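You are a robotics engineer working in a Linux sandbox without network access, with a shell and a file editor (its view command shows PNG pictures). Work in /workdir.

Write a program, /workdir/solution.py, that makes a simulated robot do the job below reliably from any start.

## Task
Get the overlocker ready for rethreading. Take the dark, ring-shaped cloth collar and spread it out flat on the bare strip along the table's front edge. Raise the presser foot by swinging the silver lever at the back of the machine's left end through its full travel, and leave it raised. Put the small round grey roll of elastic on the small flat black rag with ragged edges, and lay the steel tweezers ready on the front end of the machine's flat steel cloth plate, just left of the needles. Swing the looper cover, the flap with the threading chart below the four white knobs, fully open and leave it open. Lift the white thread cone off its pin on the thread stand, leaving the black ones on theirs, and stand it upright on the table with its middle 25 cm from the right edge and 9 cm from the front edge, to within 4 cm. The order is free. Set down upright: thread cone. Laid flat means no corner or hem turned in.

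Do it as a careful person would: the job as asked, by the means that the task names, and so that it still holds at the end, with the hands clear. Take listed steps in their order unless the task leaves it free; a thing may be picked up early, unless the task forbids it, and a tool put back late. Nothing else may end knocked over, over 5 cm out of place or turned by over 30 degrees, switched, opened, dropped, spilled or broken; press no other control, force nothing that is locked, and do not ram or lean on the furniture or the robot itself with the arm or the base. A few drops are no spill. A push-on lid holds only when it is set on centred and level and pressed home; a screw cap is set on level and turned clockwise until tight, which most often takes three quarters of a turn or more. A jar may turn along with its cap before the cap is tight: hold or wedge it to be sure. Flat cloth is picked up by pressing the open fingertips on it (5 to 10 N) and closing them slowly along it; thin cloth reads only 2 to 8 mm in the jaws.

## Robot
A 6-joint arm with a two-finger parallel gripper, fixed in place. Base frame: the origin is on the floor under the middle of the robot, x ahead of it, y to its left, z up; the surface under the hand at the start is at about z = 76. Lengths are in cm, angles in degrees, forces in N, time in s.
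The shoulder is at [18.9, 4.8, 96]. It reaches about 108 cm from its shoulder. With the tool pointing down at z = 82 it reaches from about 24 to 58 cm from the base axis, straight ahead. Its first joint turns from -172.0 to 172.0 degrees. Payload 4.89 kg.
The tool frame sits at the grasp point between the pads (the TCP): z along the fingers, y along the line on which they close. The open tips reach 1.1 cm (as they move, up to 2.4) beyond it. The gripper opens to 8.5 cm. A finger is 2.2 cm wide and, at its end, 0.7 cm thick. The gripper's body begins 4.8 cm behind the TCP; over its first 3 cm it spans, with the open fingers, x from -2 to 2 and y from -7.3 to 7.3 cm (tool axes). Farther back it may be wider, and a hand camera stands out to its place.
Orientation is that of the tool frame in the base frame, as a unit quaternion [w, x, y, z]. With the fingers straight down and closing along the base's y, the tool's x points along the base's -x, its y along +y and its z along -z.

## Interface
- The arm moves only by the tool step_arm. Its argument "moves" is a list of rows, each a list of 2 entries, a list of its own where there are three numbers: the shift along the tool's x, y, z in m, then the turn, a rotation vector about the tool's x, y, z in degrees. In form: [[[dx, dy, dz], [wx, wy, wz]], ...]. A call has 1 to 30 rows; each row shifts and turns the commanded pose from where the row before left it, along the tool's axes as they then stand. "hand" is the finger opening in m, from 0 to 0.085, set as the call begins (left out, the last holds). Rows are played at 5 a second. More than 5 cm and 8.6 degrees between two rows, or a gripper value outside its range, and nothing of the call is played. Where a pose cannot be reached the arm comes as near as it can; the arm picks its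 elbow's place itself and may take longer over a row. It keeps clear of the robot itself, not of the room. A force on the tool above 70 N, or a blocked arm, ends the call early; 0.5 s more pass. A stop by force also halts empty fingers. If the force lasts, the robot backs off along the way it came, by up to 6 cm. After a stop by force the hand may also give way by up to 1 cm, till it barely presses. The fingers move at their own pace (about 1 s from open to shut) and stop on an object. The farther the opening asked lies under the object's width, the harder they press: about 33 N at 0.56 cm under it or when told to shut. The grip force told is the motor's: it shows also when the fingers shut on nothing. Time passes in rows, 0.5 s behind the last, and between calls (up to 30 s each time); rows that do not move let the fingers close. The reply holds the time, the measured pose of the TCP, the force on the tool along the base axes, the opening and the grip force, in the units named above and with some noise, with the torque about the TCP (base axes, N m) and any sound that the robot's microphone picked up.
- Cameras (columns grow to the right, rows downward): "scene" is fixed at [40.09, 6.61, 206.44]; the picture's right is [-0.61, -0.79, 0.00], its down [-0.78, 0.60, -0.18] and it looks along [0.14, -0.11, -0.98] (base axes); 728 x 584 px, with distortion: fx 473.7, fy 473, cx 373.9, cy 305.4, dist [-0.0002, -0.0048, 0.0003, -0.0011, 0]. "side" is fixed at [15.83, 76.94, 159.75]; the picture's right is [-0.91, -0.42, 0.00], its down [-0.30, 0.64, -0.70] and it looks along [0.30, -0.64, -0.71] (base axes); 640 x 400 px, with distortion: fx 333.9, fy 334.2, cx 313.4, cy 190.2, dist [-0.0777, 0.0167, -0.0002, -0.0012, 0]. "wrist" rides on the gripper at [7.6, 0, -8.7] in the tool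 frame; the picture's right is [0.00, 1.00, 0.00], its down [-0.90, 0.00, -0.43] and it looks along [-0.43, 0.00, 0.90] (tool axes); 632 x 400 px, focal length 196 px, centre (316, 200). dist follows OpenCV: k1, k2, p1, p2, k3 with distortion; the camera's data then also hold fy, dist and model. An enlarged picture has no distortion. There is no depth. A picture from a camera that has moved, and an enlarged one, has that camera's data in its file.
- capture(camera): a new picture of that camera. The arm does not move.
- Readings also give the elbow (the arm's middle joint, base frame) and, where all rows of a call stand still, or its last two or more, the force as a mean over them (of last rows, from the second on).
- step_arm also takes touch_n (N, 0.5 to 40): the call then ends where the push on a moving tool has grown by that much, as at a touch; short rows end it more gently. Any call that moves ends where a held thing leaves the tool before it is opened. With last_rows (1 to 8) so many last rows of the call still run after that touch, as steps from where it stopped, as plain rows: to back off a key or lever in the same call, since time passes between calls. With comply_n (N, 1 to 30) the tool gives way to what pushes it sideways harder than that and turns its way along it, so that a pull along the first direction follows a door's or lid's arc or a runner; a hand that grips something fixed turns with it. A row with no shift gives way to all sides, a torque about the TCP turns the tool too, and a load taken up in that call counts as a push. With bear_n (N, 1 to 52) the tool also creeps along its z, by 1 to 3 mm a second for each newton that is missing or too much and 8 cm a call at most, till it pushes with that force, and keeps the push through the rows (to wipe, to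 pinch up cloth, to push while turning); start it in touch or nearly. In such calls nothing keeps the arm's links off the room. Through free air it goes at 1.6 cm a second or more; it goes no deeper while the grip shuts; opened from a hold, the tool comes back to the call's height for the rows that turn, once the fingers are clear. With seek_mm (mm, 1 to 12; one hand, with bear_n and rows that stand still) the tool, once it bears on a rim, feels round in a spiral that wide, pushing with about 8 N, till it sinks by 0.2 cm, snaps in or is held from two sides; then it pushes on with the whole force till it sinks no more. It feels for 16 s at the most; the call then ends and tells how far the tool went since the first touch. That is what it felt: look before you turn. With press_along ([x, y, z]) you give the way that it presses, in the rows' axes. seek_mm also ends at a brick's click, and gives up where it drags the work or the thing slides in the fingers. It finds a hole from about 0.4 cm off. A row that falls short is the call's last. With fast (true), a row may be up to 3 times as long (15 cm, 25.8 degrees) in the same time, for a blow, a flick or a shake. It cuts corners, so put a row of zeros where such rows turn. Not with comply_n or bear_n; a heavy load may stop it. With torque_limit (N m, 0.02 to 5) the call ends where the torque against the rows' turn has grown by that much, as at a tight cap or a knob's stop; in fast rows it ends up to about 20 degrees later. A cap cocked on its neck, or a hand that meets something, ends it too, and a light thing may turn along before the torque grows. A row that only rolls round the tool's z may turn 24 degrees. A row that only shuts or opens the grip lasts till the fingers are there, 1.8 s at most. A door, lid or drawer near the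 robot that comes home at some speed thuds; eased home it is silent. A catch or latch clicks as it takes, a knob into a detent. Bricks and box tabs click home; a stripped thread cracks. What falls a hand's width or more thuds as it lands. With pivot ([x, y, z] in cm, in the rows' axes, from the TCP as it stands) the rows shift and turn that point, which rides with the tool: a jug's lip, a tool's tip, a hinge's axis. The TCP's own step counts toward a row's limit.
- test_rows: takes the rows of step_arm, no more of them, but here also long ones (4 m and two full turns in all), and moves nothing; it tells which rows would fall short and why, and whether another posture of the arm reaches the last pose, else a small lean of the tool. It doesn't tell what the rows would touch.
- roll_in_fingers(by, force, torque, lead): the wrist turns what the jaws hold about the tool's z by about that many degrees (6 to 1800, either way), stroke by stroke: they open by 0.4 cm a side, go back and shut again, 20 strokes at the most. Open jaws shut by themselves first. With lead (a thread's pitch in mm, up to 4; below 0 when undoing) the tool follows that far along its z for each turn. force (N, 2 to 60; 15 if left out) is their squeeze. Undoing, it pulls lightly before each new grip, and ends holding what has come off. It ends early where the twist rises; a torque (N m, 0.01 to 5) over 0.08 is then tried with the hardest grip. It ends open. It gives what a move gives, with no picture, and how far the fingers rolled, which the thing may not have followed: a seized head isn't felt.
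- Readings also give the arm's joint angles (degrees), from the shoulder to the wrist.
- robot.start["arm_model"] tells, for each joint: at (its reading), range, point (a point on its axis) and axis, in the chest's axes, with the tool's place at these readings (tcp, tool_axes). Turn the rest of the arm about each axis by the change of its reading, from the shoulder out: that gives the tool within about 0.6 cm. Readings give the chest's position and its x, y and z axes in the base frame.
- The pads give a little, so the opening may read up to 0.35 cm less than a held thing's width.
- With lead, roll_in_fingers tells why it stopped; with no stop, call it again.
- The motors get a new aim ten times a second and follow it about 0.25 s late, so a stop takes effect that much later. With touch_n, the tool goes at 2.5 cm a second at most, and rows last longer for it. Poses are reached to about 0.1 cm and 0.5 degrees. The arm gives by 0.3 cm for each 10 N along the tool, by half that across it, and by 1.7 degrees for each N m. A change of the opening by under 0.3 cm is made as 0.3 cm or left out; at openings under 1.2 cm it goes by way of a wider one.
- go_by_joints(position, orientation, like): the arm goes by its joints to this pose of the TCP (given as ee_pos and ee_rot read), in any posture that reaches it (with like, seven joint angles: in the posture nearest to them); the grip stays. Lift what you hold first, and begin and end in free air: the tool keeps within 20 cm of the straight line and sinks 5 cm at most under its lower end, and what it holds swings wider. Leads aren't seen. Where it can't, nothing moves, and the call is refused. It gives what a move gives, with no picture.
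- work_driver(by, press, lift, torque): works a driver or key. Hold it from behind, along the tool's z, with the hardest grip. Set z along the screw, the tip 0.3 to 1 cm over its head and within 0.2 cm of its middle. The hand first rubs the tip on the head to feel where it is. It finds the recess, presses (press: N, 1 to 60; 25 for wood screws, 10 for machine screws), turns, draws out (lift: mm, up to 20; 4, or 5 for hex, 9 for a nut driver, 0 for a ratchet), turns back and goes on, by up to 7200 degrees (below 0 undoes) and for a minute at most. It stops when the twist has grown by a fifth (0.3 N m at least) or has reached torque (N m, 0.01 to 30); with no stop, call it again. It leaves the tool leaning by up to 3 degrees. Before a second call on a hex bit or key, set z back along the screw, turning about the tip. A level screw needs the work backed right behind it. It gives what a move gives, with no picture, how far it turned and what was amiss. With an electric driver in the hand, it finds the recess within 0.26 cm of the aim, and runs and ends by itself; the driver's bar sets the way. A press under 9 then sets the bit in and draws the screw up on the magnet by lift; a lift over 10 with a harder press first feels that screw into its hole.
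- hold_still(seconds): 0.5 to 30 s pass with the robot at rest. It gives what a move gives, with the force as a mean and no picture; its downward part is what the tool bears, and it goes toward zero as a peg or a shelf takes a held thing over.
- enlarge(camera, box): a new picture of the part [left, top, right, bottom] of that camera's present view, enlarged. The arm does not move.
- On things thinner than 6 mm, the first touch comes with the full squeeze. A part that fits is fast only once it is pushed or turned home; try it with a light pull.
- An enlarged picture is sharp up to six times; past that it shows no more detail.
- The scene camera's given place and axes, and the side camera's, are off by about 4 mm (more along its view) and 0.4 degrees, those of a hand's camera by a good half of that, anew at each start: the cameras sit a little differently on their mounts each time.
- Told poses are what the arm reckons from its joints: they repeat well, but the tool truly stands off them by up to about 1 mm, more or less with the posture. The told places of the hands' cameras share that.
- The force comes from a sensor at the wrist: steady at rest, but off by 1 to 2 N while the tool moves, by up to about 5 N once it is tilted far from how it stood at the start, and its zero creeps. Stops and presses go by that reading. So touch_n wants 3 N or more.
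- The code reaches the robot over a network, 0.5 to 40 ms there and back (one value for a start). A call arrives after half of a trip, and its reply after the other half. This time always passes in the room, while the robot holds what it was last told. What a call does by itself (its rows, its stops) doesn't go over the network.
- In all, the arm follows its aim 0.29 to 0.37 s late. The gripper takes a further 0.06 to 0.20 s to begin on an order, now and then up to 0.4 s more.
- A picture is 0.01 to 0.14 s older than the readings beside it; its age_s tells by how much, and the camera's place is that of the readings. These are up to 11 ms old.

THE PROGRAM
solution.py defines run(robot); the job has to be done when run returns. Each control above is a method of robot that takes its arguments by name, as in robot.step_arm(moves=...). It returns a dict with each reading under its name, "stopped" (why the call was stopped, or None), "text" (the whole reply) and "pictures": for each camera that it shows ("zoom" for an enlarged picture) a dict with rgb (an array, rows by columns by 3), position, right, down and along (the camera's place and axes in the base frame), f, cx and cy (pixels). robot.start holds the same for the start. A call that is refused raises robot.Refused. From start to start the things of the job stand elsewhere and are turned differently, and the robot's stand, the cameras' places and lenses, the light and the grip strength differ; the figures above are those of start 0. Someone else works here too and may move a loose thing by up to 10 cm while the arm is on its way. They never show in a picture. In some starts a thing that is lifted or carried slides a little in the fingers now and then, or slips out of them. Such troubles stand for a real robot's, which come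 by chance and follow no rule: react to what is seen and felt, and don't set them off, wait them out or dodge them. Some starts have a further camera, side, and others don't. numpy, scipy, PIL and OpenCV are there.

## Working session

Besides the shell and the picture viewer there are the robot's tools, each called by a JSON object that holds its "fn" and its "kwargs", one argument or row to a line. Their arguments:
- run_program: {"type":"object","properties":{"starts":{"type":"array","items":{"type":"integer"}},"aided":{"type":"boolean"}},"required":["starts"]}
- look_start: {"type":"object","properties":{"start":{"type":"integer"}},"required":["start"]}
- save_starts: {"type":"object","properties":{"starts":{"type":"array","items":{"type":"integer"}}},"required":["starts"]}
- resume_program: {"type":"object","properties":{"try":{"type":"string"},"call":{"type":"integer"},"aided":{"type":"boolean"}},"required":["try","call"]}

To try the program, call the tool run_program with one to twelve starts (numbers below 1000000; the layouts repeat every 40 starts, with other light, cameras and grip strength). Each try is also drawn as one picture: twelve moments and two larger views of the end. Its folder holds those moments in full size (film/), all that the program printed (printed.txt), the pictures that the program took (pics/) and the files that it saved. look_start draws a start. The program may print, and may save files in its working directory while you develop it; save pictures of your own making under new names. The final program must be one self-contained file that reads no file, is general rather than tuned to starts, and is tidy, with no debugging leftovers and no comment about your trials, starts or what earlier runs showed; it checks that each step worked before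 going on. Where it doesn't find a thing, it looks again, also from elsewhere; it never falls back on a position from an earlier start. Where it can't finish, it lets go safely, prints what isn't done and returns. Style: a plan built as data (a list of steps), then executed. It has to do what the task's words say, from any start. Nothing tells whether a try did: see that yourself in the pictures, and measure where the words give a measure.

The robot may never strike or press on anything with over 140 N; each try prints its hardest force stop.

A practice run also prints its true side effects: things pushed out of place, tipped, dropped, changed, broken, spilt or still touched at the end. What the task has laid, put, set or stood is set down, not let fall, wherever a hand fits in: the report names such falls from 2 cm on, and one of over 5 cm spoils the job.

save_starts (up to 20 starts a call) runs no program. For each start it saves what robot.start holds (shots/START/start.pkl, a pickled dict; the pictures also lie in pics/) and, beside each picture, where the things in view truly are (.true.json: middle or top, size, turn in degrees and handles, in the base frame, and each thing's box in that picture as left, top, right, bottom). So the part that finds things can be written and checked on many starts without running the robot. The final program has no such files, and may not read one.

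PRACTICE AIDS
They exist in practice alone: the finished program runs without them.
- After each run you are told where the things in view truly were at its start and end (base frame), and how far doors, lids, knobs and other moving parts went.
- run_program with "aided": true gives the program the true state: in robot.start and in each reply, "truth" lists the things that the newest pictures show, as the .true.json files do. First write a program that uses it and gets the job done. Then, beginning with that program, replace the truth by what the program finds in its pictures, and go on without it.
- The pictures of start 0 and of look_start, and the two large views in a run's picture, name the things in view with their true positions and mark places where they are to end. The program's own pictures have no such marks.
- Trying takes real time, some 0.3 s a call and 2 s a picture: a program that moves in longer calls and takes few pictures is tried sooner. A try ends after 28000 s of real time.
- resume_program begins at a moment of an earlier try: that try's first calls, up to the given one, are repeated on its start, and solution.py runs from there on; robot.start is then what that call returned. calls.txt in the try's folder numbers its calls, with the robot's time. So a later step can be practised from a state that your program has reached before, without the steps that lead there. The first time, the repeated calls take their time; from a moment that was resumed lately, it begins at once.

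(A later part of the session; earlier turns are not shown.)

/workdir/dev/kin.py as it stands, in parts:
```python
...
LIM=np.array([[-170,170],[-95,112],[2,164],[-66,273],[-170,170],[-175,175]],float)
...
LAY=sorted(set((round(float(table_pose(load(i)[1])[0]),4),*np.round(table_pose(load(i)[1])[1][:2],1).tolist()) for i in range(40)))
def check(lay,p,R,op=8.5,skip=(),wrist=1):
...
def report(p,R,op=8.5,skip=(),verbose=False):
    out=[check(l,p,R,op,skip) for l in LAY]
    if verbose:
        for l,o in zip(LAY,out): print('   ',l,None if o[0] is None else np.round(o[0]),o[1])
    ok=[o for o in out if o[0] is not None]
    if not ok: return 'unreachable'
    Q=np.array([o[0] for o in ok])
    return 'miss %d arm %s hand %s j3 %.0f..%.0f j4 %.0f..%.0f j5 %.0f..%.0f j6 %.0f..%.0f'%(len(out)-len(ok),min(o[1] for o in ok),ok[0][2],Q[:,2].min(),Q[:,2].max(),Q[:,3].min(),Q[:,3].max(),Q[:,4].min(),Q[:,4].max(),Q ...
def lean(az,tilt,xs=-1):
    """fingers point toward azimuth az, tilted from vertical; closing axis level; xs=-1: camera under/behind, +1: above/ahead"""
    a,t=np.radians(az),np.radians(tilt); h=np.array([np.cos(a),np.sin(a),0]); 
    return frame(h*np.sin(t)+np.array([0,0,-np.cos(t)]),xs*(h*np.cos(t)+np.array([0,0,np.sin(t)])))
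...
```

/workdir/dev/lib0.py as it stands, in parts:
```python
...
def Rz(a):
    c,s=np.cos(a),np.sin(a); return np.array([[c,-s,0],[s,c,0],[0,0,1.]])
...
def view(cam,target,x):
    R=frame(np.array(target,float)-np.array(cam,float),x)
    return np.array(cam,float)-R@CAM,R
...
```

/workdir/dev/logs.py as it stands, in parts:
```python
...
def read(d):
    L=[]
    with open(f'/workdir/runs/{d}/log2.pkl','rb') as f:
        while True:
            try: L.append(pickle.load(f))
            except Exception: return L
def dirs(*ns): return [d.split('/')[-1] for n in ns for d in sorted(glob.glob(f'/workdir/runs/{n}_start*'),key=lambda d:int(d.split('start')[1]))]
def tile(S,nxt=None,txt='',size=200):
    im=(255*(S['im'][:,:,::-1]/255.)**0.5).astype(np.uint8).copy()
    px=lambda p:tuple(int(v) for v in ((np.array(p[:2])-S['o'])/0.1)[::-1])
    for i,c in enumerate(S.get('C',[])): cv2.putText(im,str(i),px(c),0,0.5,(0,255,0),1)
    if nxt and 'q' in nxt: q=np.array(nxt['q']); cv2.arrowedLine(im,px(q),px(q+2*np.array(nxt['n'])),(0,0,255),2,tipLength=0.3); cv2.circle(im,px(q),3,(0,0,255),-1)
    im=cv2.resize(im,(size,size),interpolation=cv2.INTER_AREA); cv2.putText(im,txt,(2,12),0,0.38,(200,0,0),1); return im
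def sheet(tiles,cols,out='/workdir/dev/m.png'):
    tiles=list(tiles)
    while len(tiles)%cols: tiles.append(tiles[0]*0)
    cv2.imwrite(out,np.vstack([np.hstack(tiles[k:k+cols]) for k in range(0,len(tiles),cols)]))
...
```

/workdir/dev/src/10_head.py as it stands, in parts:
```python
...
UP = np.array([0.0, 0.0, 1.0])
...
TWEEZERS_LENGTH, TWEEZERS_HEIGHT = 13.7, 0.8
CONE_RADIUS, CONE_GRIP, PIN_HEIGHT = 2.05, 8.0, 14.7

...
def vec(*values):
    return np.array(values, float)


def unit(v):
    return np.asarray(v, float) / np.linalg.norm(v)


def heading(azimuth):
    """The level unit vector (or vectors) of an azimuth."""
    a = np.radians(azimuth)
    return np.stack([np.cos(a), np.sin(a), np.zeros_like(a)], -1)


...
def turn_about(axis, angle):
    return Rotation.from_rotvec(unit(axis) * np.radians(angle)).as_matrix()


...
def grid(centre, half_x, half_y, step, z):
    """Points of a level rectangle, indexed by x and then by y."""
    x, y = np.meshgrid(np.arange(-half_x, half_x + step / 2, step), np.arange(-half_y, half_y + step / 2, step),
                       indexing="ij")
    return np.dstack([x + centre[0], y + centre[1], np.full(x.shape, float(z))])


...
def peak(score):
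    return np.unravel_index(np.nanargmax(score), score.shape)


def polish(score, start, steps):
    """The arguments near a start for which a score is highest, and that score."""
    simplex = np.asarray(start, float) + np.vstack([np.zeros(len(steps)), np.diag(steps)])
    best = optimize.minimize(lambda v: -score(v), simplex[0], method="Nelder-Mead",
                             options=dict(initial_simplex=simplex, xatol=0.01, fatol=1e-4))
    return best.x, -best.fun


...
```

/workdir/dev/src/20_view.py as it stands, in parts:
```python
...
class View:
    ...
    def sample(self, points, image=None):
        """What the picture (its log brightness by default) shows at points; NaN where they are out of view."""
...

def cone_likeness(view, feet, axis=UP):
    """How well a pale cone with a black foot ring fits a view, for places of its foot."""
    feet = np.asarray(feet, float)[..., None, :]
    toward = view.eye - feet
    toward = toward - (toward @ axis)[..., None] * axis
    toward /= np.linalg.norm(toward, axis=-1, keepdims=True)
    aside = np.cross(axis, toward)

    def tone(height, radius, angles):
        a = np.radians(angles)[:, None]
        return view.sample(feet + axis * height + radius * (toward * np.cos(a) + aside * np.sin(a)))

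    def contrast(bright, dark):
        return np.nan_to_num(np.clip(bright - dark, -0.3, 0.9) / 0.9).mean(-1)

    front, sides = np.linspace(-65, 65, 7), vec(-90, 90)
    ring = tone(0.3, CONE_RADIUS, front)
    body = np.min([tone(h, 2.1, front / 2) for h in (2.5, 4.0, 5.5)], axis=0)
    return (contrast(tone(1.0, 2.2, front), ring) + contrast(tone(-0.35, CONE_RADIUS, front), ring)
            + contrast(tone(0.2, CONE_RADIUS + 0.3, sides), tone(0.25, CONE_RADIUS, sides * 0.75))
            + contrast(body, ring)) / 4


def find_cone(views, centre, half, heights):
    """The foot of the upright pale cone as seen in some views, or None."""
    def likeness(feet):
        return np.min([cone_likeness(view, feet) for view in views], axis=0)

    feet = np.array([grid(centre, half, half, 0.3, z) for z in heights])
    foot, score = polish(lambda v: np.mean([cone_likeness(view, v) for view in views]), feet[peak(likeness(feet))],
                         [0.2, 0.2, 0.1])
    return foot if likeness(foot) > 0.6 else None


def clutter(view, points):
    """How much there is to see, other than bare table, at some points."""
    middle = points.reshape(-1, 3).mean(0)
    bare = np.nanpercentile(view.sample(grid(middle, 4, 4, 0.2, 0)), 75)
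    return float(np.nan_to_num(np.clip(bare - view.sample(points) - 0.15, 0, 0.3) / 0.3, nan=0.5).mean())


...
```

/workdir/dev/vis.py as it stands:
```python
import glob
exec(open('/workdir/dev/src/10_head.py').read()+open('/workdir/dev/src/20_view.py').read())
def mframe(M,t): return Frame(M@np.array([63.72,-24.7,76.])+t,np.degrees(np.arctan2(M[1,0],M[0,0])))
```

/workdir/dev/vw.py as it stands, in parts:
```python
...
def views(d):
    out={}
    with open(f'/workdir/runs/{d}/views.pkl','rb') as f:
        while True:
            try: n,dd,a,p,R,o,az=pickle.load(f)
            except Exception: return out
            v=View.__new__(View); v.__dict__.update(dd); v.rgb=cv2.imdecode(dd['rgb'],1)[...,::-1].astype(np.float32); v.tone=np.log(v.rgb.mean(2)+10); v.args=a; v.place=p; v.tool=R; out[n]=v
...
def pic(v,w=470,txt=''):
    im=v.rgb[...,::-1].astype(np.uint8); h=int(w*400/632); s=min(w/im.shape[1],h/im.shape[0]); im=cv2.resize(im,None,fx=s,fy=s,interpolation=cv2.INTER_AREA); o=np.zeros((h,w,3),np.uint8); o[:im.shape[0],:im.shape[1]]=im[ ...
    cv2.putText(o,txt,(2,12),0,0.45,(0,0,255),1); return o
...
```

View /workdir/dev/m.png

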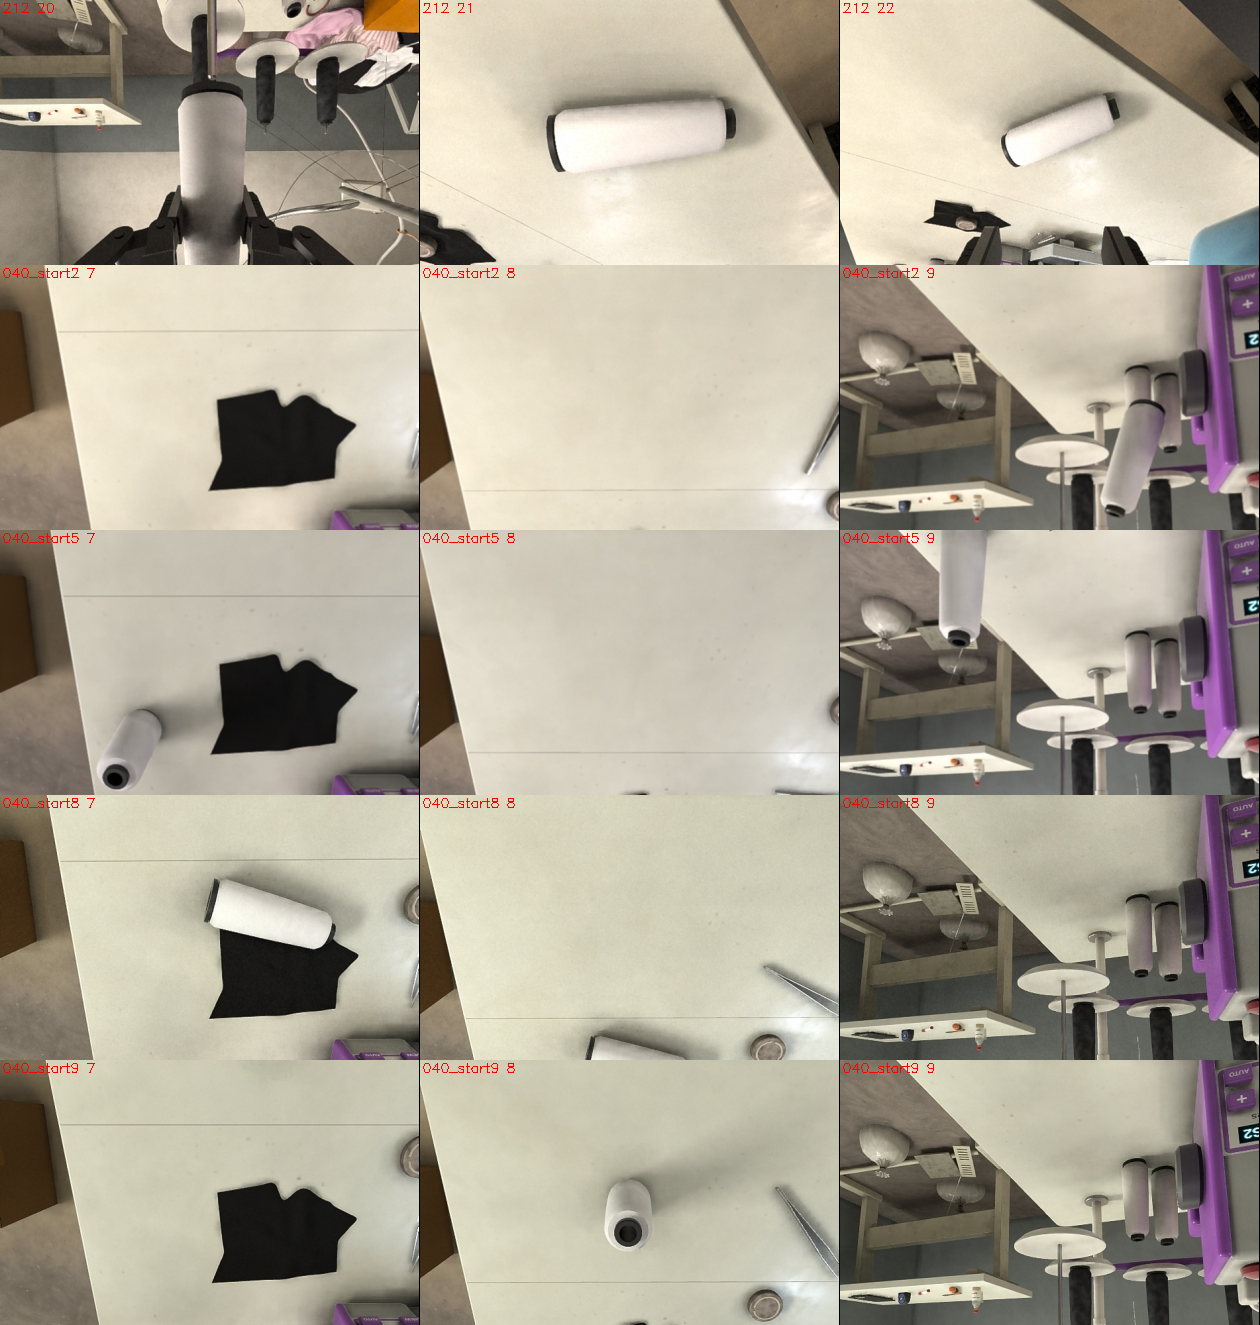

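```bash
cd /workdir/dev; cat > c21.py <<'E'
from vw import *
V=views('041_start235')
T=[]
for n in (13,29):
    im=pic(V[n],632,'235 %d'%n); T.append((255*(im/255.)**0.55).astype(np.uint8))
sheet(T,2)
E
python c21.py; grep -h "touch_n': [34]0" /workdir/runs/*/log.txt | wc -l; grep -h "touch_n': 20" /workdir/runs/*/log.txt | awk '{print}' | grep -c "as was asked\|stopped"; grep -h "touch_n': 20" /workdir/runs/*/log.txt | wc -l; cat kin.py
```

```text
13
0
22
import numpy as np
from scipy.spatial.transform import Rotation as Rot
from common import *
from lib0 import frame, unit, DOWN
# UR5e in base frame; joints (j1,j2,j3,j4,j5,j6) degrees as in the readings (third entry dropped)
def rot(a,t):
    a=np.asarray(a,float); K=np.array([[0,-a[2],a[1]],[a[2],0,-a[0]],[-a[1],a[0],0]]); return np.eye(3)+np.sin(t)*K+(1-np.cos(t))*K@K
LIM=np.array([[-170,170],[-95,112],[2,164],[-66,273],[-170,170],[-175,175]],float)
def fk(q):
    q=np.radians(q); o=np.array([6,0,96.]); f=np.array([np.cos(q[0]),np.sin(q[0]),0]); l=np.array([-f[1],f[0],0]); up=np.array([0,0,1.])
    d=lambda a: f*np.sin(a)+up*np.cos(a)
    sh=o+13.8*l; e0=sh+42.5*d(q[1]); e=e0-13.1*l; w1=e+39.2*d(q[1]+q[2]); w2=w1+12.7*l
    a=q[1]+q[2]-q[3]+np.pi/2; ax=d(a); wc=w2+10*ax
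    z=l*np.cos(q[4])+d(a+np.pi/2)*np.sin(q[4])
    return dict(o=o,sh=sh,e0=e0,e=e,w1=w1,w2=w2,wc=wc,z=z,ax=ax,l=l,tcp=wc+24.2*z)
def ik(p,R,wrist=1):
    z=R[:,2]; wc=np.asarray(p,float)-24.2*z-[6,0,96]
    r=np.hypot(wc[0],wc[1])
    if r<13.5: return None
    q1=np.arctan2(wc[1],wc[0])-np.arcsin(13.4/r); f=np.array([np.cos(q1),np.sin(q1),0]); l=np.array([-f[1],f[0],0])
    q5=wrist*np.arccos(np.clip(z@l,-1,1)); ax=wrist*np.cross(z,l); 
    n=np.linalg.norm(ax)
    if n<1e-6: return None
    ax/=n
    w=wc-10*ax; u,v=w@f,w[2]; D=np.hypot(u,v)
    c=(D*D-42.5**2-39.2**2)/(2*42.5*39.2)
    if abs(c)>1: return None
    q3=np.arccos(c); q2=np.arctan2(u,v)-np.arctan2(39.2*np.sin(q3),42.5+39.2*c)
    a=np.arctan2(ax@f,ax[2]); q4=q2+q3-a+np.pi/2
    q4=(np.degrees(q4)+76.5)%360-76.5
    x0=-ax; q6=np.arctan2(np.cross(x0,R[:,0])@z,x0@R[:,0])
    return np.array([np.degrees(q1),np.degrees(q2),np.degrees(q3),q4,np.degrees(q5),np.degrees(q6)])
def seg(a,b,r,n=None):
    n=n or int(np.linalg.norm(b-a)/2)+2
    return np.c_[np.linspace(a,b,n),np.full(n,r)]
def arm_spheres(q):
    k=fk(q); l=k['l']
    return dict(upper=seg(k['sh'],k['e0'],5.6),elbow=seg(k['e0']+2*l,k['e'],6.2),fore=seg(k['e'],k['w1'],4.4),
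      w1=seg(k['w1']-2*l,k['w2'],4.6),w2=seg(k['w2']-2.5*k['ax'],k['wc'],4.6),w3=seg(k['wc']-2.5*k['z'],k['wc']+9*k['z'],4.6))
def hand_spheres(p,R,op=8.5):
    S=[]
    for z in (-13,-11): S.append([0,0,z,4.0])
    for y in (-2,0,2): S+= [[0,y,-8.5,3.0]]
    h=op/2
    for s in (-1,1):
        S+=[[0,s*(2.9+h*.55),-7,2.0],[0,s*(2.5+h*.65),-5,2.0],[0,s*(h+1.5),-3,1.5]]
    for y in (-3,0,3): S+=[[8.0,y,-10,1.9]]
    S+=[[5,0,-11.5,1.8]]
    S=np.array(S,float); S[:,:3]=S[:,:3]@R.T+p
    return S
BOX=dict(table=[22,120,-70,52,70,76],body=[68.7,82.5,-40,-14,76,99.3],head=[68.7,82.5,-14,-7.8,87.5,99.3],nub=[68,70,-9.5,-7.5,88,90.5],
  plate=[61.5,86,-14.5,0,76,82.5],knobs=[64,69,-31,-18.4,92.2,95.2],guide=[66,69,-34,-13,96.5,99],cover=[66.3,69,-30.6,-15.6,78,89.5],
  orange=[89,106,-24,-3,76,85],wheel=[71,79,-43.5,-40,83,91],lampbase=[74,80,-38,-30,99,101.5],lever=[82,84,-9,-1.8,94.3,95.7],foot=[65,80,-12.8,-10.5,82,84.5])
CAP=dict(lamp=([68.2,-15,108.6],[62.8,-10.5,108.6],2.4),neck=([69.2,-16,108.5],[75,-24,107],0.8),neck2=([75,-24,107],[77,-31,101],0.8),screw=([75.8,-11,99],[75.8,-11,102],0.8),
  rod=([72,-48.4,115],[84,-43.8,115],0.5),block=([84.6,-41.5,116],[84.6,-41.5,117],2),rod2=([85,-40,115],[91,-27,115],0.5),
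  cone=([78.2,-57.4,94],[78.2,-57.4,103],2.3),pin=([78.2,-57.4,94],[78.2,-57.4,106.8],0.3),
  cone2=([93,-56,94],[93,-56,104],2.3),pole=([98,-48,76],[98,-48,140],1.2))
CYL=dict(dish=(78.2,-57.4,6.3,90.5,92.3),dish2=(93,-56,6.3,90.5,92.3))
def clear(S,skip=()):
    P,r=S[:,:3],S[:,3]; best=(99,None)
    for n,b in BOX.items():
        if n in skip: continue
        d=np.linalg.norm(np.maximum(0,np.maximum(np.array(b[0::2])-P,P-np.array(b[1::2]))),axis=1)-r; best=min(best,(d.min(),n))
    for n,(a,b,rr) in CAP.items():
        if n in skip: continue
        a=np.array(a,float);b=np.array(b,float); t=np.clip((P-a)@(b-a)/((b-a)@(b-a)),0,1)
        d=np.linalg.norm(P-a-t[:,None]*(b-a),axis=1)-r-rr; best=min(best,(d.min(),n))
    for n,(x,y,rr,z0,z1) in CYL.items():
        if n in skip: continue
        d=np.hypot(np.maximum(0,np.hypot(P[:,0]-x,P[:,1]-y)-rr),np.maximum(0,np.maximum(z0-P[:,2],P[:,2]-z1)))-r; best=min(best,(d.min(),n))
    return best
LAY=sorted(set((round(float(table_pose(load(i)[1])[0]),4),*np.round(table_pose(load(i)[1])[1][:2],1).tolist()) for i in range(40)))
def check(lay,p,R,op=8.5,skip=(),wrist=1):
    a,tx,ty=lay; M=Rz(a); t=np.array([tx,ty,0]); q=ik(M@np.asarray(p,float)+t,M@R,wrist)
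    if q is None: return None,(-99,'reach'),None
    lim=np.min(np.minimum(q-LIM[:,0],LIM[:,1]-q))
    best=(99,'')
    for n,S in arm_spheres(q).items():
        S=S.copy(); S[:,:3]=(S[:,:3]-t)@M; d,o=clear(S,[s for s in skip if s!='table']); best=min(best,(round(float(d),1),n+'-'+o))
    d,o=clear(hand_spheres(np.asarray(p,float),R,op),skip)
    return q,best,(round(float(d),1),o)
def report(p,R,op=8.5,skip=(),verbose=False):
    out=[check(l,p,R,op,skip) for l in LAY]
    if verbose:
        for l,o in zip(LAY,out): print('   ',l,None if o[0] is None else np.round(o[0]),o[1])
    ok=[o for o in out if o[0] is not None]
    if not ok: return 'unreachable'
    Q=np.array([o[0] for o in ok])
    return 'miss %d arm %s hand %s j3 %.0f..%.0f j4 %.0f..%.0f j5 %.0f..%.0f j6 %.0f..%.0f'%(len(out)-len(ok),min(o[1] for o in ok),ok[0][2],Q[:,2].min(),Q[:,2].max(),Q[:,3].min(),Q[:,3].max(),Q[:,4].min(),Q[:,4].max(),Q[:,5].min(),Q[:,5].max())
def lean(az,tilt,xs=-1):
    """fingers point toward azimuth az, tilted from vertical; closing axis level; xs=-1: camera under/behind, +1: above/ahead"""
    a,t=np.radians(az),np.radians(tilt); h=np.array([np.cos(a),np.sin(a),0]); 
    return frame(h*np.sin(t)+np.array([0,0,-np.cos(t)]),xs*(h*np.cos(t)+np.array([0,0,np.sin(t)])))
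if __name__=='__main__':
    print(ik([31.81,-30.96,117.28],DOWN)); print(ik([50,-24,92],frame([1,0,-1],[-1,0,0])), '[-63.5, 4.8, 0.0, 143.2, 172.0, 50.9, -55.0]')
    print(fk(ik([50,-24,92],frame([1,0,-1],[-1,0,0])))['tcp']); print(LAY)
    print('collar')
    for az,t in [(0,0),(-45,15),(-45,25),(-45,35),(0,20),(0,30),(-90,20),(-90,30),(-20,25)]:
        print(az,t,report([66.5,-4,84.5],lean(az,t),3,('plate',)),'|',report([66.5,-4,94],lean(az,t),0,('plate',))[:40])
    print('tweezers')
    for az,t in [(0,0),(-45,25),(0,20),(0,30),(0,40),(-90,20),(-90,30),(-20,25)]:
        print(az,t,report([65,-6,85],lean(az,t),3,('plate',)),'|',report([65,-6,90],lean(az,t),0,('plate',))[:40])
    print('lever')
    for az,t in [(0,0),(-45,15),(-45,25),(-45,35),(0,20),(0,30),(-90,20),(-90,30),(-20,25)]:
        print(az,t,report([83,-3,99],lean(az,t),0,('lever',)),'|',report([83,-4,93],lean(az,t),0,('lever',))[:70])
    print('cover')
    for az,t in [(0,30),(0,45),(0,60),(0,75),(0,90)]:
      for xs in (-1,1):
        print(az,t,xs,report([64,-27,90],lean(az,t,xs),0,('cover',)),'|',report([55,-27,82],lean(az,t,xs),0,('cover',))[:70])
    print('cone')
    for az,t in [(0,0),(-30,30),(-30,45),(-30,60),(-30,75),(-30,90),(-45,60),(-45,75),(-45,90),(0,60),(0,90)]:
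        print(az,t,report([78.2,-57.4,101],lean(az,t),6,('cone','pin')),'|',report([78.2,-57.4,117],lean(az,t),5,('cone','pin'))[:70],'|',report([31,-45,85],lean(az,t),5)[:100])
```

View /workdir/dev/m.png

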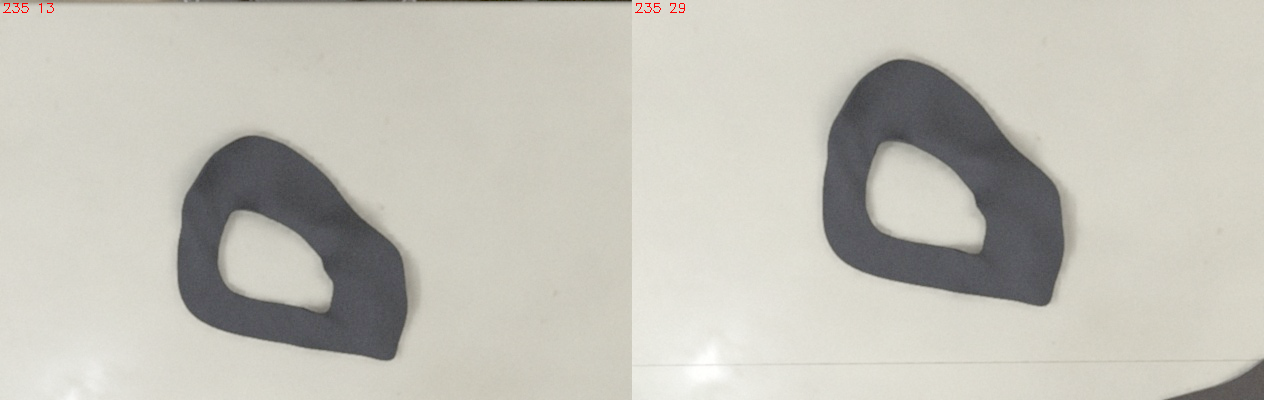

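```bash
cd /workdir/dev; cp -r src src_old4; cat vis.py | head -20; python - <<'E'
import re
p='/workdir/dev/src/20_view.py'; s=open(p).read()
new='''def find_lying_cone(view, centre, half):
    """The middle of a pale cone that lies on the table and the direction from there to its black tip, or None."""
    blue = np.log(cv2.GaussianBlur(view.rgb[..., 2], (0, 0), 1.0) + 10)

    def likeness(middles, azimuth):
        def tone(heights, aside, rise):
            spots = np.stack(np.broadcast_arrays(np.subtract(heights, CONE_HEIGHT / 2), aside, rise), -1)
            return view.sample(middles[..., None, :] + spots @ turn_about(UP, azimuth).T, blue)

        def contrast(bright, dark, full):
            return np.nan_to_num(np.clip(bright - dark, 0, full) / full).mean(-1)

        arc, stations, sides = np.linspace(-1.0, 1.0, 5), np.repeat([2.0, 5.0, 8.0, 10.5], 2), np.tile([1, -1], 4)
        radii = np.interp(stations, [2, 10.5], [2.15, 1.8])
        body = tone(stations, 0.5 * sides * radii, 0.85 * radii)
        pale = np.minimum(body.min(-1), tone([1.0, 11.4], 0, [2.1, 1.7]).min(-1))[..., None]
        ring = contrast(pale, tone(0.3, CONE_RADIUS * np.sin(arc), CONE_RADIUS * np.cos(arc)), 0.9)
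        tip = contrast(pale, tone(CONE_HEIGHT - 0.3, 1.1 * np.sin(arc), 1.1 * np.cos(arc)), 0.9)
        return ring * tip * contrast(body, tone(stations, sides * (radii + 0.5), 0), 0.15)

    points = grid(centre, half, 1.5 * half, 0.35, 1.9)
    scores = np.array([likeness(points, azimuth) for azimuth in range(0, 360, 6)])
    turn, *cell = peak(scores)
    (x, y, azimuth), score = polish(lambda v: likeness(vec(*v[:2], 1.9), v[2]), [*points[tuple(cell)][:2], 6 * turn],
                                    [0.2, 0.2, 2])
    return (vec(x, y, 1.9), heading(azimuth)) if score > 0.5 else None


def clutter('''
s=s.replace('def clutter(',new,1); open(p,'w').write(s)
p='/workdir/dev/src/10_head.py'; s=open(p).read()
s=s.replace("CONE_RADIUS, CONE_GRIP, PIN_HEIGHT = 2.05, 8.0, 14.7","CONE_RADIUS, CONE_HEIGHT, CONE_GRIP, PIN_HEIGHT = 2.05, 12.8, 8.0, 14.7"); open(p,'w').write(s)
E
cat > c22.py <<'E'
from vw import *
import time
T=[]
for d,n,c in (('041_start212',21,(-33,-19,0)),('041_start212',22,(-33,-19,0)),('040_start8',7,(-8,-30,0))):
    v=views(d)[n]; t=time.time(); r=find_lying_cone(v,vec(*c),14); print(d,n,r,time.time()-t)
    if r is None: continue
    P=grid((0,0),3.5,8,0.03,0); m,a=r; b=np.cross(UP,a)
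    rad=np.sqrt(np.maximum(0,2.0**2-P[...,0]**2))
    Q=m+P[...,1:2]*a+P[...,0:1]*b+rad[...,None]*UP
    im=np.dstack([np.nan_to_num(v.sample(Q,v.rgb[...,k])) for k in (2,1,0)]).astype(np.uint8).copy()
    for h in (0,12.8): cv2.line(im,(int((h-6.4+8)/.03),0),(int((h-6.4+8)/.03),20),(0,0,255))
    for h in range(13): cv2.line(im,(int((h-6.4+8)/.03),220),(int((h-6.4+8)/.03),233),(255,0,0))
    for y in (-2,-1,0,1,2): cv2.line(im,(0,int((y+3.5)/.03)),(15,int((y+3.5)/.03)),(255,0,0))
    T.append(im)
sheet(T,2)
E
python c22.py
```

```text
import glob
exec(open('/workdir/dev/src/10_head.py').read()+open('/workdir/dev/src/20_view.py').read())
def mframe(M,t): return Frame(M@np.array([63.72,-24.7,76.])+t,np.degrees(np.arctan2(M[1,0],M[0,0])))
041_start212 21 None 2.2818832397460938
041_start212 22 None 1.4182870388031006
040_start8 7 (array([ -9.4 , -24.05,   1.9 ]), array([0.30901699, 0.95105652, 0.        ])) 1.4046134948730469
```

View /workdir/dev/m.png

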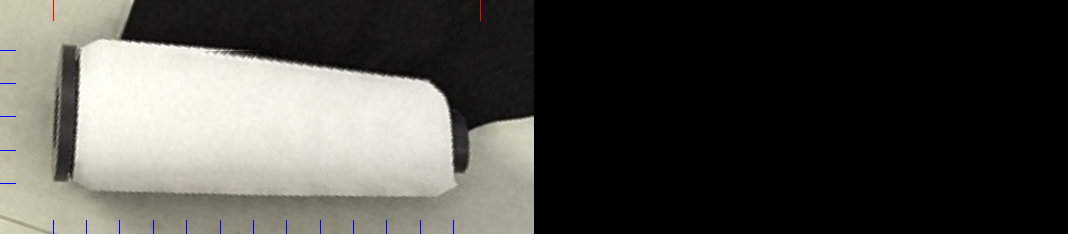

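```bash
cd /workdir/dev; python - <<'E'
p='/workdir/dev/src/20_view.py'; s=open(p).read()
a=s.index('def cone_likeness'); b=s.index('def find_cone(')
s=s[:a]+'''def cone_sampler(view, feet, axis):
    """A function that reads a view round a cone, by height, radius and angles from its side that faces the camera."""
    feet = np.asarray(feet, float)[..., None, :]
    toward = view.eye - feet
    toward = toward - (toward @ axis)[..., None] * axis
    toward /= np.linalg.norm(toward, axis=-1, keepdims=True)
    aside = np.cross(axis, toward)

    def tone(height, radius, angles):
        height, radius, a = (np.reshape(value, (-1, 1)) for value in (height, radius, np.radians(angles)))
        return view.sample(feet + axis * height + radius * (toward * np.cos(a) + aside * np.sin(a)))

    return tone


def contrast(bright, dark, full=0.9):
    return np.nan_to_num(np.clip((bright - dark) / full, -1 / 3, 1)).mean(-1)


def cone_likeness(view, feet, axis=UP):
    """How well a pale cone with a black foot ring fits a view, for places of its foot."""
    tone = cone_sampler(view, feet, axis)
    front, sides = np.linspace(-65, 65, 7), vec(-90, 90)
    ring = tone(0.3, CONE_RADIUS, front)
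    body = np.min([tone(h, 2.1, front / 2) for h in (2.5, 4.0, 5.5)], axis=0)
    return (contrast(tone(1.0, 2.2, front), ring) + contrast(tone(-0.35, CONE_RADIUS, front), ring)
            + contrast(tone(0.2, CONE_RADIUS + 0.3, sides), tone(0.25, CONE_RADIUS, sides * 0.75))
            + contrast(body, ring)) / 4


'''+s[b:]
open(p,'w').write(s)
E
cat > c23.py <<'E'
from vw import *
T=[]
for d,n,m,az in (('041_start212',21,(-33.3,-19.4,1.9),147),('041_start212',22,(-33.3,-19.4,1.9),147),('040_start8',7,(-9.45,-24.3,1.9),75)):
    v=views(d)[n]; m=vec(*m); a=unit(heading(az)-0.05*UP); foot=m-6.25*a
    tw=v.eye-foot; tw=unit(tw-(tw@a)*a); b=np.cross(a,tw)
    P=grid((0,0),3.5,8,0.03,0)
    Q=m+P[...,1:2]*a+P[...,0:1]*b
    im=np.dstack([np.nan_to_num(v.sample(Q,v.rgb[...,k])) for k in (2,1,0)]).astype(np.uint8).copy()
    for h in range(14): cv2.line(im,(int((h-6.25+8)/.03),220),(int((h-6.25+8)/.03),233),(255,0,0))
    for y in (-2,-1,0,1,2): cv2.line(im,(0,int((y+3.5)/.03)),(15,int((y+3.5)/.03)),(255,0,0))
    T.append(im); print(v.eye)
    g=v.sample(m+np.arange(-3.5,3.6,0.2)[:,None]*b); print(np.round(g,2))
sheet(T,2)
E
python c23.py
```

```text
[-44.5168756  -33.93842468  22.15190096]
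[5.14 5.12 5.06 4.99 4.9  4.76 4.73 4.86 5.2  5.26 5.31 5.39 5.46 5.51
 5.51 5.54 5.53 5.53 5.52 5.52 5.52 5.54 5.53 5.52 5.51 5.47 5.46 5.42
 5.34 5.35 5.39 5.4  5.43 5.45 5.44 5.45]
[-48.31487992 -29.46273453  22.1912056 ]
[5.18 5.16 5.11 5.03 4.9  4.82 4.78 5.07 5.22 5.33 5.35 5.44 5.46 5.49
 5.53 5.51 5.52 5.51 5.5  5.52 5.52 5.51 5.51 5.51 5.48 5.47 5.44 5.4
 5.32 5.35 5.38 5.42 5.49 5.5  5.54 5.54]
[-14.62414928 -29.88830251  37.25305408]
[4.99 4.95 4.95 4.9  4.79 4.71 5.2  5.25 5.28 5.31 5.35 5.38 5.43 5.46
 5.48 5.5  5.51 5.52 5.53 5.54 5.53 5.52 5.53 5.53 5.53 5.49 5.48 4.05
 3.4  3.46 3.39 3.41 3.52 3.46 3.49 3.53]
```

View /workdir/dev/m.png

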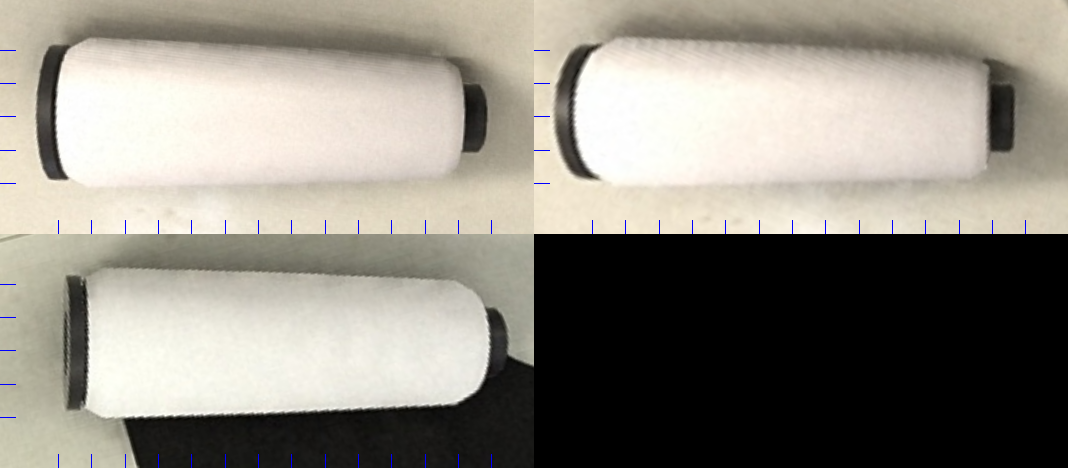

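```bash
cd /workdir/dev; python - <<'E'
p='/workdir/dev/src/20_view.py'; s=open(p).read()
a=s.index('def find_lying_cone'); b=s.index('def clutter(')
s=s[:a]+'''def find_lying_cone(view, centre, half):
    """The middle of a pale cone that lies on the table and the direction from there to its black tip, or None."""
    front, sides = vec(-40, 0, 40), vec(-90, 90)
    heights, radii = np.repeat([2.0, 5.0, 8.0, 11.0], 2), np.repeat([2.2, 2.05, 1.95, 1.8], 2)

    def likeness(middles, azimuth):
        axis = heading(azimuth) - 0.04 * UP
        feet = middles - axis * CONE_HEIGHT / 2
        tone = cone_sampler(view, feet, axis)
        body, tip = tone(heights, radii, np.tile(sides / 5, 4)), CONE_HEIGHT - 0.25
        pale = body.min(-1, keepdims=True)
        ends = contrast(pale, tone(0.3, CONE_RADIUS, front)) * contrast(pale, tone(tip, 1.0, front))
        outline = cone_likeness(view, feet, axis) + contrast(tone(tip, 1.3, sides), tone(tip, 0.75, sides)) / 2
        flanks = contrast(body, tone(heights, radii + 0.2, np.tile(sides, 4)), 0.15)
        return np.maximum(ends, 0) * np.maximum(flanks, 0) * (1 + outline) / 2.5

    points = grid(centre, half, 1.5 * half, 0.35, 2.0)
    turn, *cell = peak(np.array([likeness(points, azimuth) for azimuth in range(0, 360, 6)]))
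    pose, score = polish(lambda v: likeness(vec(*v[:2], 2.0), v[2]), [*points[tuple(cell)][:2], 6 * turn],
                         [0.2, 0.2, 2])
    SC.append(score)
    return (vec(*pose[:2], 2.0), heading(pose[2])) if score > 0.45 else None


'''+s[b:]
open(p,'w').write(s)
E
sed -i 's/^import time/import time,vis; vis.SC=SC=[]/; s/print(d,n,r,time.time()-t)/print(d,n,r,SC[-1],time.time()-t)/' c22.py; python c22.py
cat > c24.py <<'E'
from vw import *
import vis,sys,multiprocessing as mp
vis.SC=SC=[]
def f(d):
    out=[]
    for n,v in views(d).items():
        if len(v.args)==2 and v.args[1]==14 and v.args[0][2]==0 and v.args[0][1]<10:
            r=find_lying_cone(v,v.args[0],14); out.append((round(SC[-1],2),d,n))
    return out
if __name__=='__main__':
    with mp.Pool(8) as P: R=sum(P.map(f,dirs('041','040','039','036')),[])
    print(len(R),sorted(R)[::-1][:12])
E
nproc; OMP_NUM_THREADS=1 timeout 560 python c24.py
```

```text
041_start212 21 (array([-33.35348635, -19.69047564,   2.        ]), array([-0.81695052,  0.57670777,  0.        ])) 0.8798822164535522 5.788233518600464
041_start212 22 (array([-33.49161637, -19.31870874,   2.        ]), array([-0.82548737,  0.56442058,  0.        ])) 0.8858938217163086 5.287460565567017
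040_start8 7 (array([ -9.2314357 , -24.06284382,   2.        ]), array([0.28483328, 0.95857707, 0.        ])) 0.8097179532051086 4.465620756149292
2multiprocessing.pool.RemoteTraceback: 
"""
Traceback (most recent call last):
  File "/workdir/dev/c24.py", line 6, in f
    for n,v in views(d).items():
               ~~~~~^^^
  File "/workdir/dev/vw.py", line 6, in views
    with open(f'/workdir/runs/{d}/views.pkl','rb') as f:
         ~~~~^^^^^^^^^^^^^^^^^^^^^^^^^^^^^^^^^^^^^
FileNotFoundError: [Errno 2] No such file or directory: '/workdir/runs/036_start84/views.pkl'
"""

The above exception was the direct cause of the following exception:

Traceback (most recent call last):
  File "/workdir/dev/c24.py", line 11, in <module>
    with mp.Pool(8) as P: R=sum(P.map(f,dirs('041','040','039','036')),[])
                                ~~~~~^^^^^^^^^^^^^^^^^^^^^^^^^^^^^^^^^
FileNotFoundError: [Errno 2] No such file or directory: '/workdir/runs/036_start84/views.pkl'
```

View /workdir/dev/m.png

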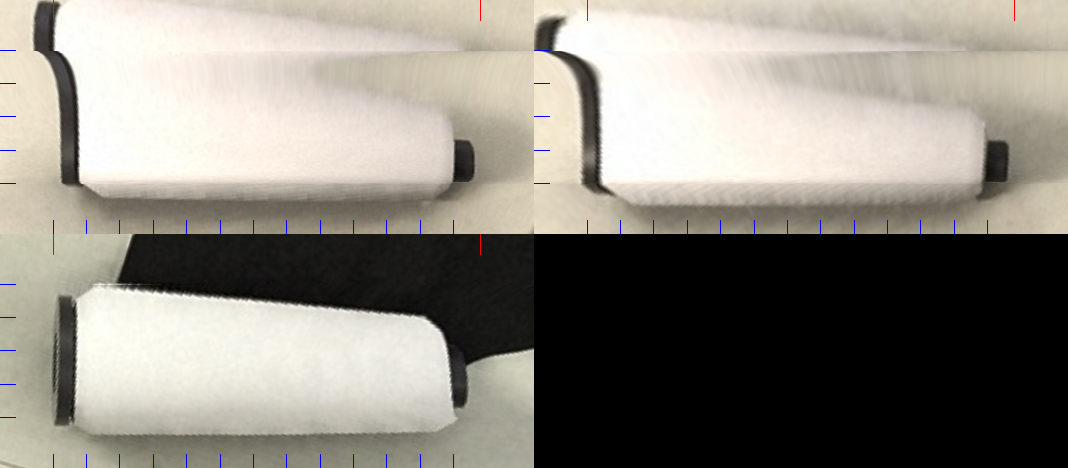

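```bash
cd /workdir/dev; sed -i "s/dirs('041','040','039','036')/dirs('041','040')/; s/Pool(8)/Pool(2)/" c24.py; OMP_NUM_THREADS=1 timeout 560 python c24.py
```

```text
58 [(np.float64(0.81), '040_start8', 7), (np.float64(0.23), '040_start5', 7), (np.float64(0.22), '041_start206', 4), (np.float64(0.19), '041_start235', 28), (np.float64(0.19), '041_start229', 17), (np.float64(0.18), '041_start239', 4), (np.float64(0.17), '041_start239', 7), (np.float64(0.17), '041_start239', 5), (np.float64(0.17), '041_start206', 10), (np.float64(0.17), '041_start206', 7), (np.float64(0.16), '041_start239', 13), (np.float64(0.16), '041_start229', 4)]
```

```bash
cd /workdir/dev; cat > k10.py <<'E'
from kin import *
O=np.array([63.72,-24.7,76.]); v=lambda *a:np.array(a,float)
def J1(l):
    a,tx,ty=l; return (v(6,0,0)-v(tx,ty,0))@Rz(a)-O*[1,1,0]
print([np.round(J1(l)[:2]).tolist() for l in LAY])
def facing(l,p): return float(np.interp(np.linalg.norm((p-J1(l))[:2]),[29,43,60,80,95],[50,25,10,10,-10]))
for p in (v(-32.7,-20.4,8),v(-36,-12,8),v(-24,-26,8),v(-17,-30,8),v(-10,-22,8),v(-3,-37,8),v(3,-33,8),v(-3,-27,8)):
    print(p)
    for l in LAY:
        f=facing(l,p); R=lean(f,67); out=[]
        for q in (p,p-9*R[:,2]):
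            o=check(l,O+q,R,8); out.append((None if o[0] is None else np.round(o[0]).astype(int).tolist(),o[1],o[2]))
        j=out[0][0]
        bad=any(o[0] is None or o[1][0]<1 or np.min(np.minimum(np.array(o[0])-LIM[:,0],LIM[:,1]-np.array(o[0])))<5 for o in out)
        if bad: print('    ',np.round(J1(l)[:2]),round(f),out)
print('dangling')
for az in (0,10,15,20):
    R=lean(az,67)
    for q in (v(10.2,-23.1,20.7),v(10.2,-23.1,20.7)-9*R[:,2],v(0,-29,17.7)): print(az,q,report(O+q,R,8,('cone',)))
E
python k10.py
```

```text
[[-58.0, 45.0], [-58.0, 35.0], [-58.0, 25.0], [-58.0, 15.0], [-58.0, 5.0], [-58.0, -5.0], [-63.0, 30.0], [-63.0, 20.0], [-63.0, 10.0], [-59.0, 0.0], [-59.0, 30.0]]
[-32.7 -20.4   8. ]
[-36. -12.   8.]
     [-58.  -5.] 50 [([-105, 2, 155, 92, 67, -170], (9.7, 'w3-table'), (2.6, 'table')), ([-112, 1, 145, 80, 74, -173], (14.7, 'upper-table'), (7.7, 'table'))]
[-24. -26.   8.]
[-17. -30.   8.]
[-10. -22.   8.]
[ -3. -37.   8.]
[  3. -33.   8.]
[ -3. -27.   8.]
dangling
0 [ 10.2 -23.1  20.7] miss 0 arm (7.6, 'w3-body') hand (0.7, 'body') j3 52..118 j4 159..213 j5 33..56 j6 -41..-17
0 [  1.91545632 -23.1         24.21658016] miss 0 arm (14.6, 'upper-table') hand (5.1, 'body') j3 66..130 j4 155..211 j5 29..50 j6 -49..-21
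0 [  0.  -29.   17.7] miss 0 arm (12.3, 'w2-table') hand (9.8, 'body') j3 55..130 j4 151..217 j5 28..43 j6 -53..-27
10 [ 10.2 -23.1  20.7] miss 0 arm (9.1, 'w3-body') hand (1.4, 'body') j3 45..116 j4 138..205 j5 27..45 j6 -58..-25
10 [  2.04131715 -24.53859591  24.21658016] miss 0 arm (14.6, 'upper-table') hand (6.7, 'body') j3 55..127 j4 128..199 j5 24..38 j6 -70..-33
10 [  0.  -29.   17.7] miss 0 arm (13.7, 'w2-table') hand (8.9, 'dish') j3 48..128 j4 124..203 j5 24..34 j6 -76..-40
15 [ 10.2 -23.1  20.7] miss 0 arm (9.9, 'w3-body') hand (1.7, 'body') j3 40..115 j4 125..200 j5 24..40 j6 -69..-31
15 [  2.1977453  -25.24419768  24.21658016] miss 0 arm (14.6, 'upper-table') hand (7.5, 'body') j3 47..125 j4 111..191 j5 23..33 j6 -83..-41
15 [  0.  -29.   17.7] miss 0 arm (14.6, 'upper-table') hand (8.4, 'dish') j3 41..127 j4 108..194 j5 23..30 j6 -88..-48
20 [ 10.2 -23.1  20.7] miss 0 arm (10.6, 'w3-body') hand (2.1, 'body') j3 33..113 j4 108..194 j5 23..35 j6 -82..-37
20 [  2.41507544 -25.93348082  24.21658016] miss 0 arm (14.6, 'upper-table') hand (8.2, 'body') j3 35..123 j4 92..181 j5 23..29 j6 -96..-50
20 [  0.  -29.   17.7] miss 0 arm (14.6, 'upper-table') hand (7.9, 'dish') j3 30..125 j4 89..182 j5 23..26 j6 -101..-58
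```

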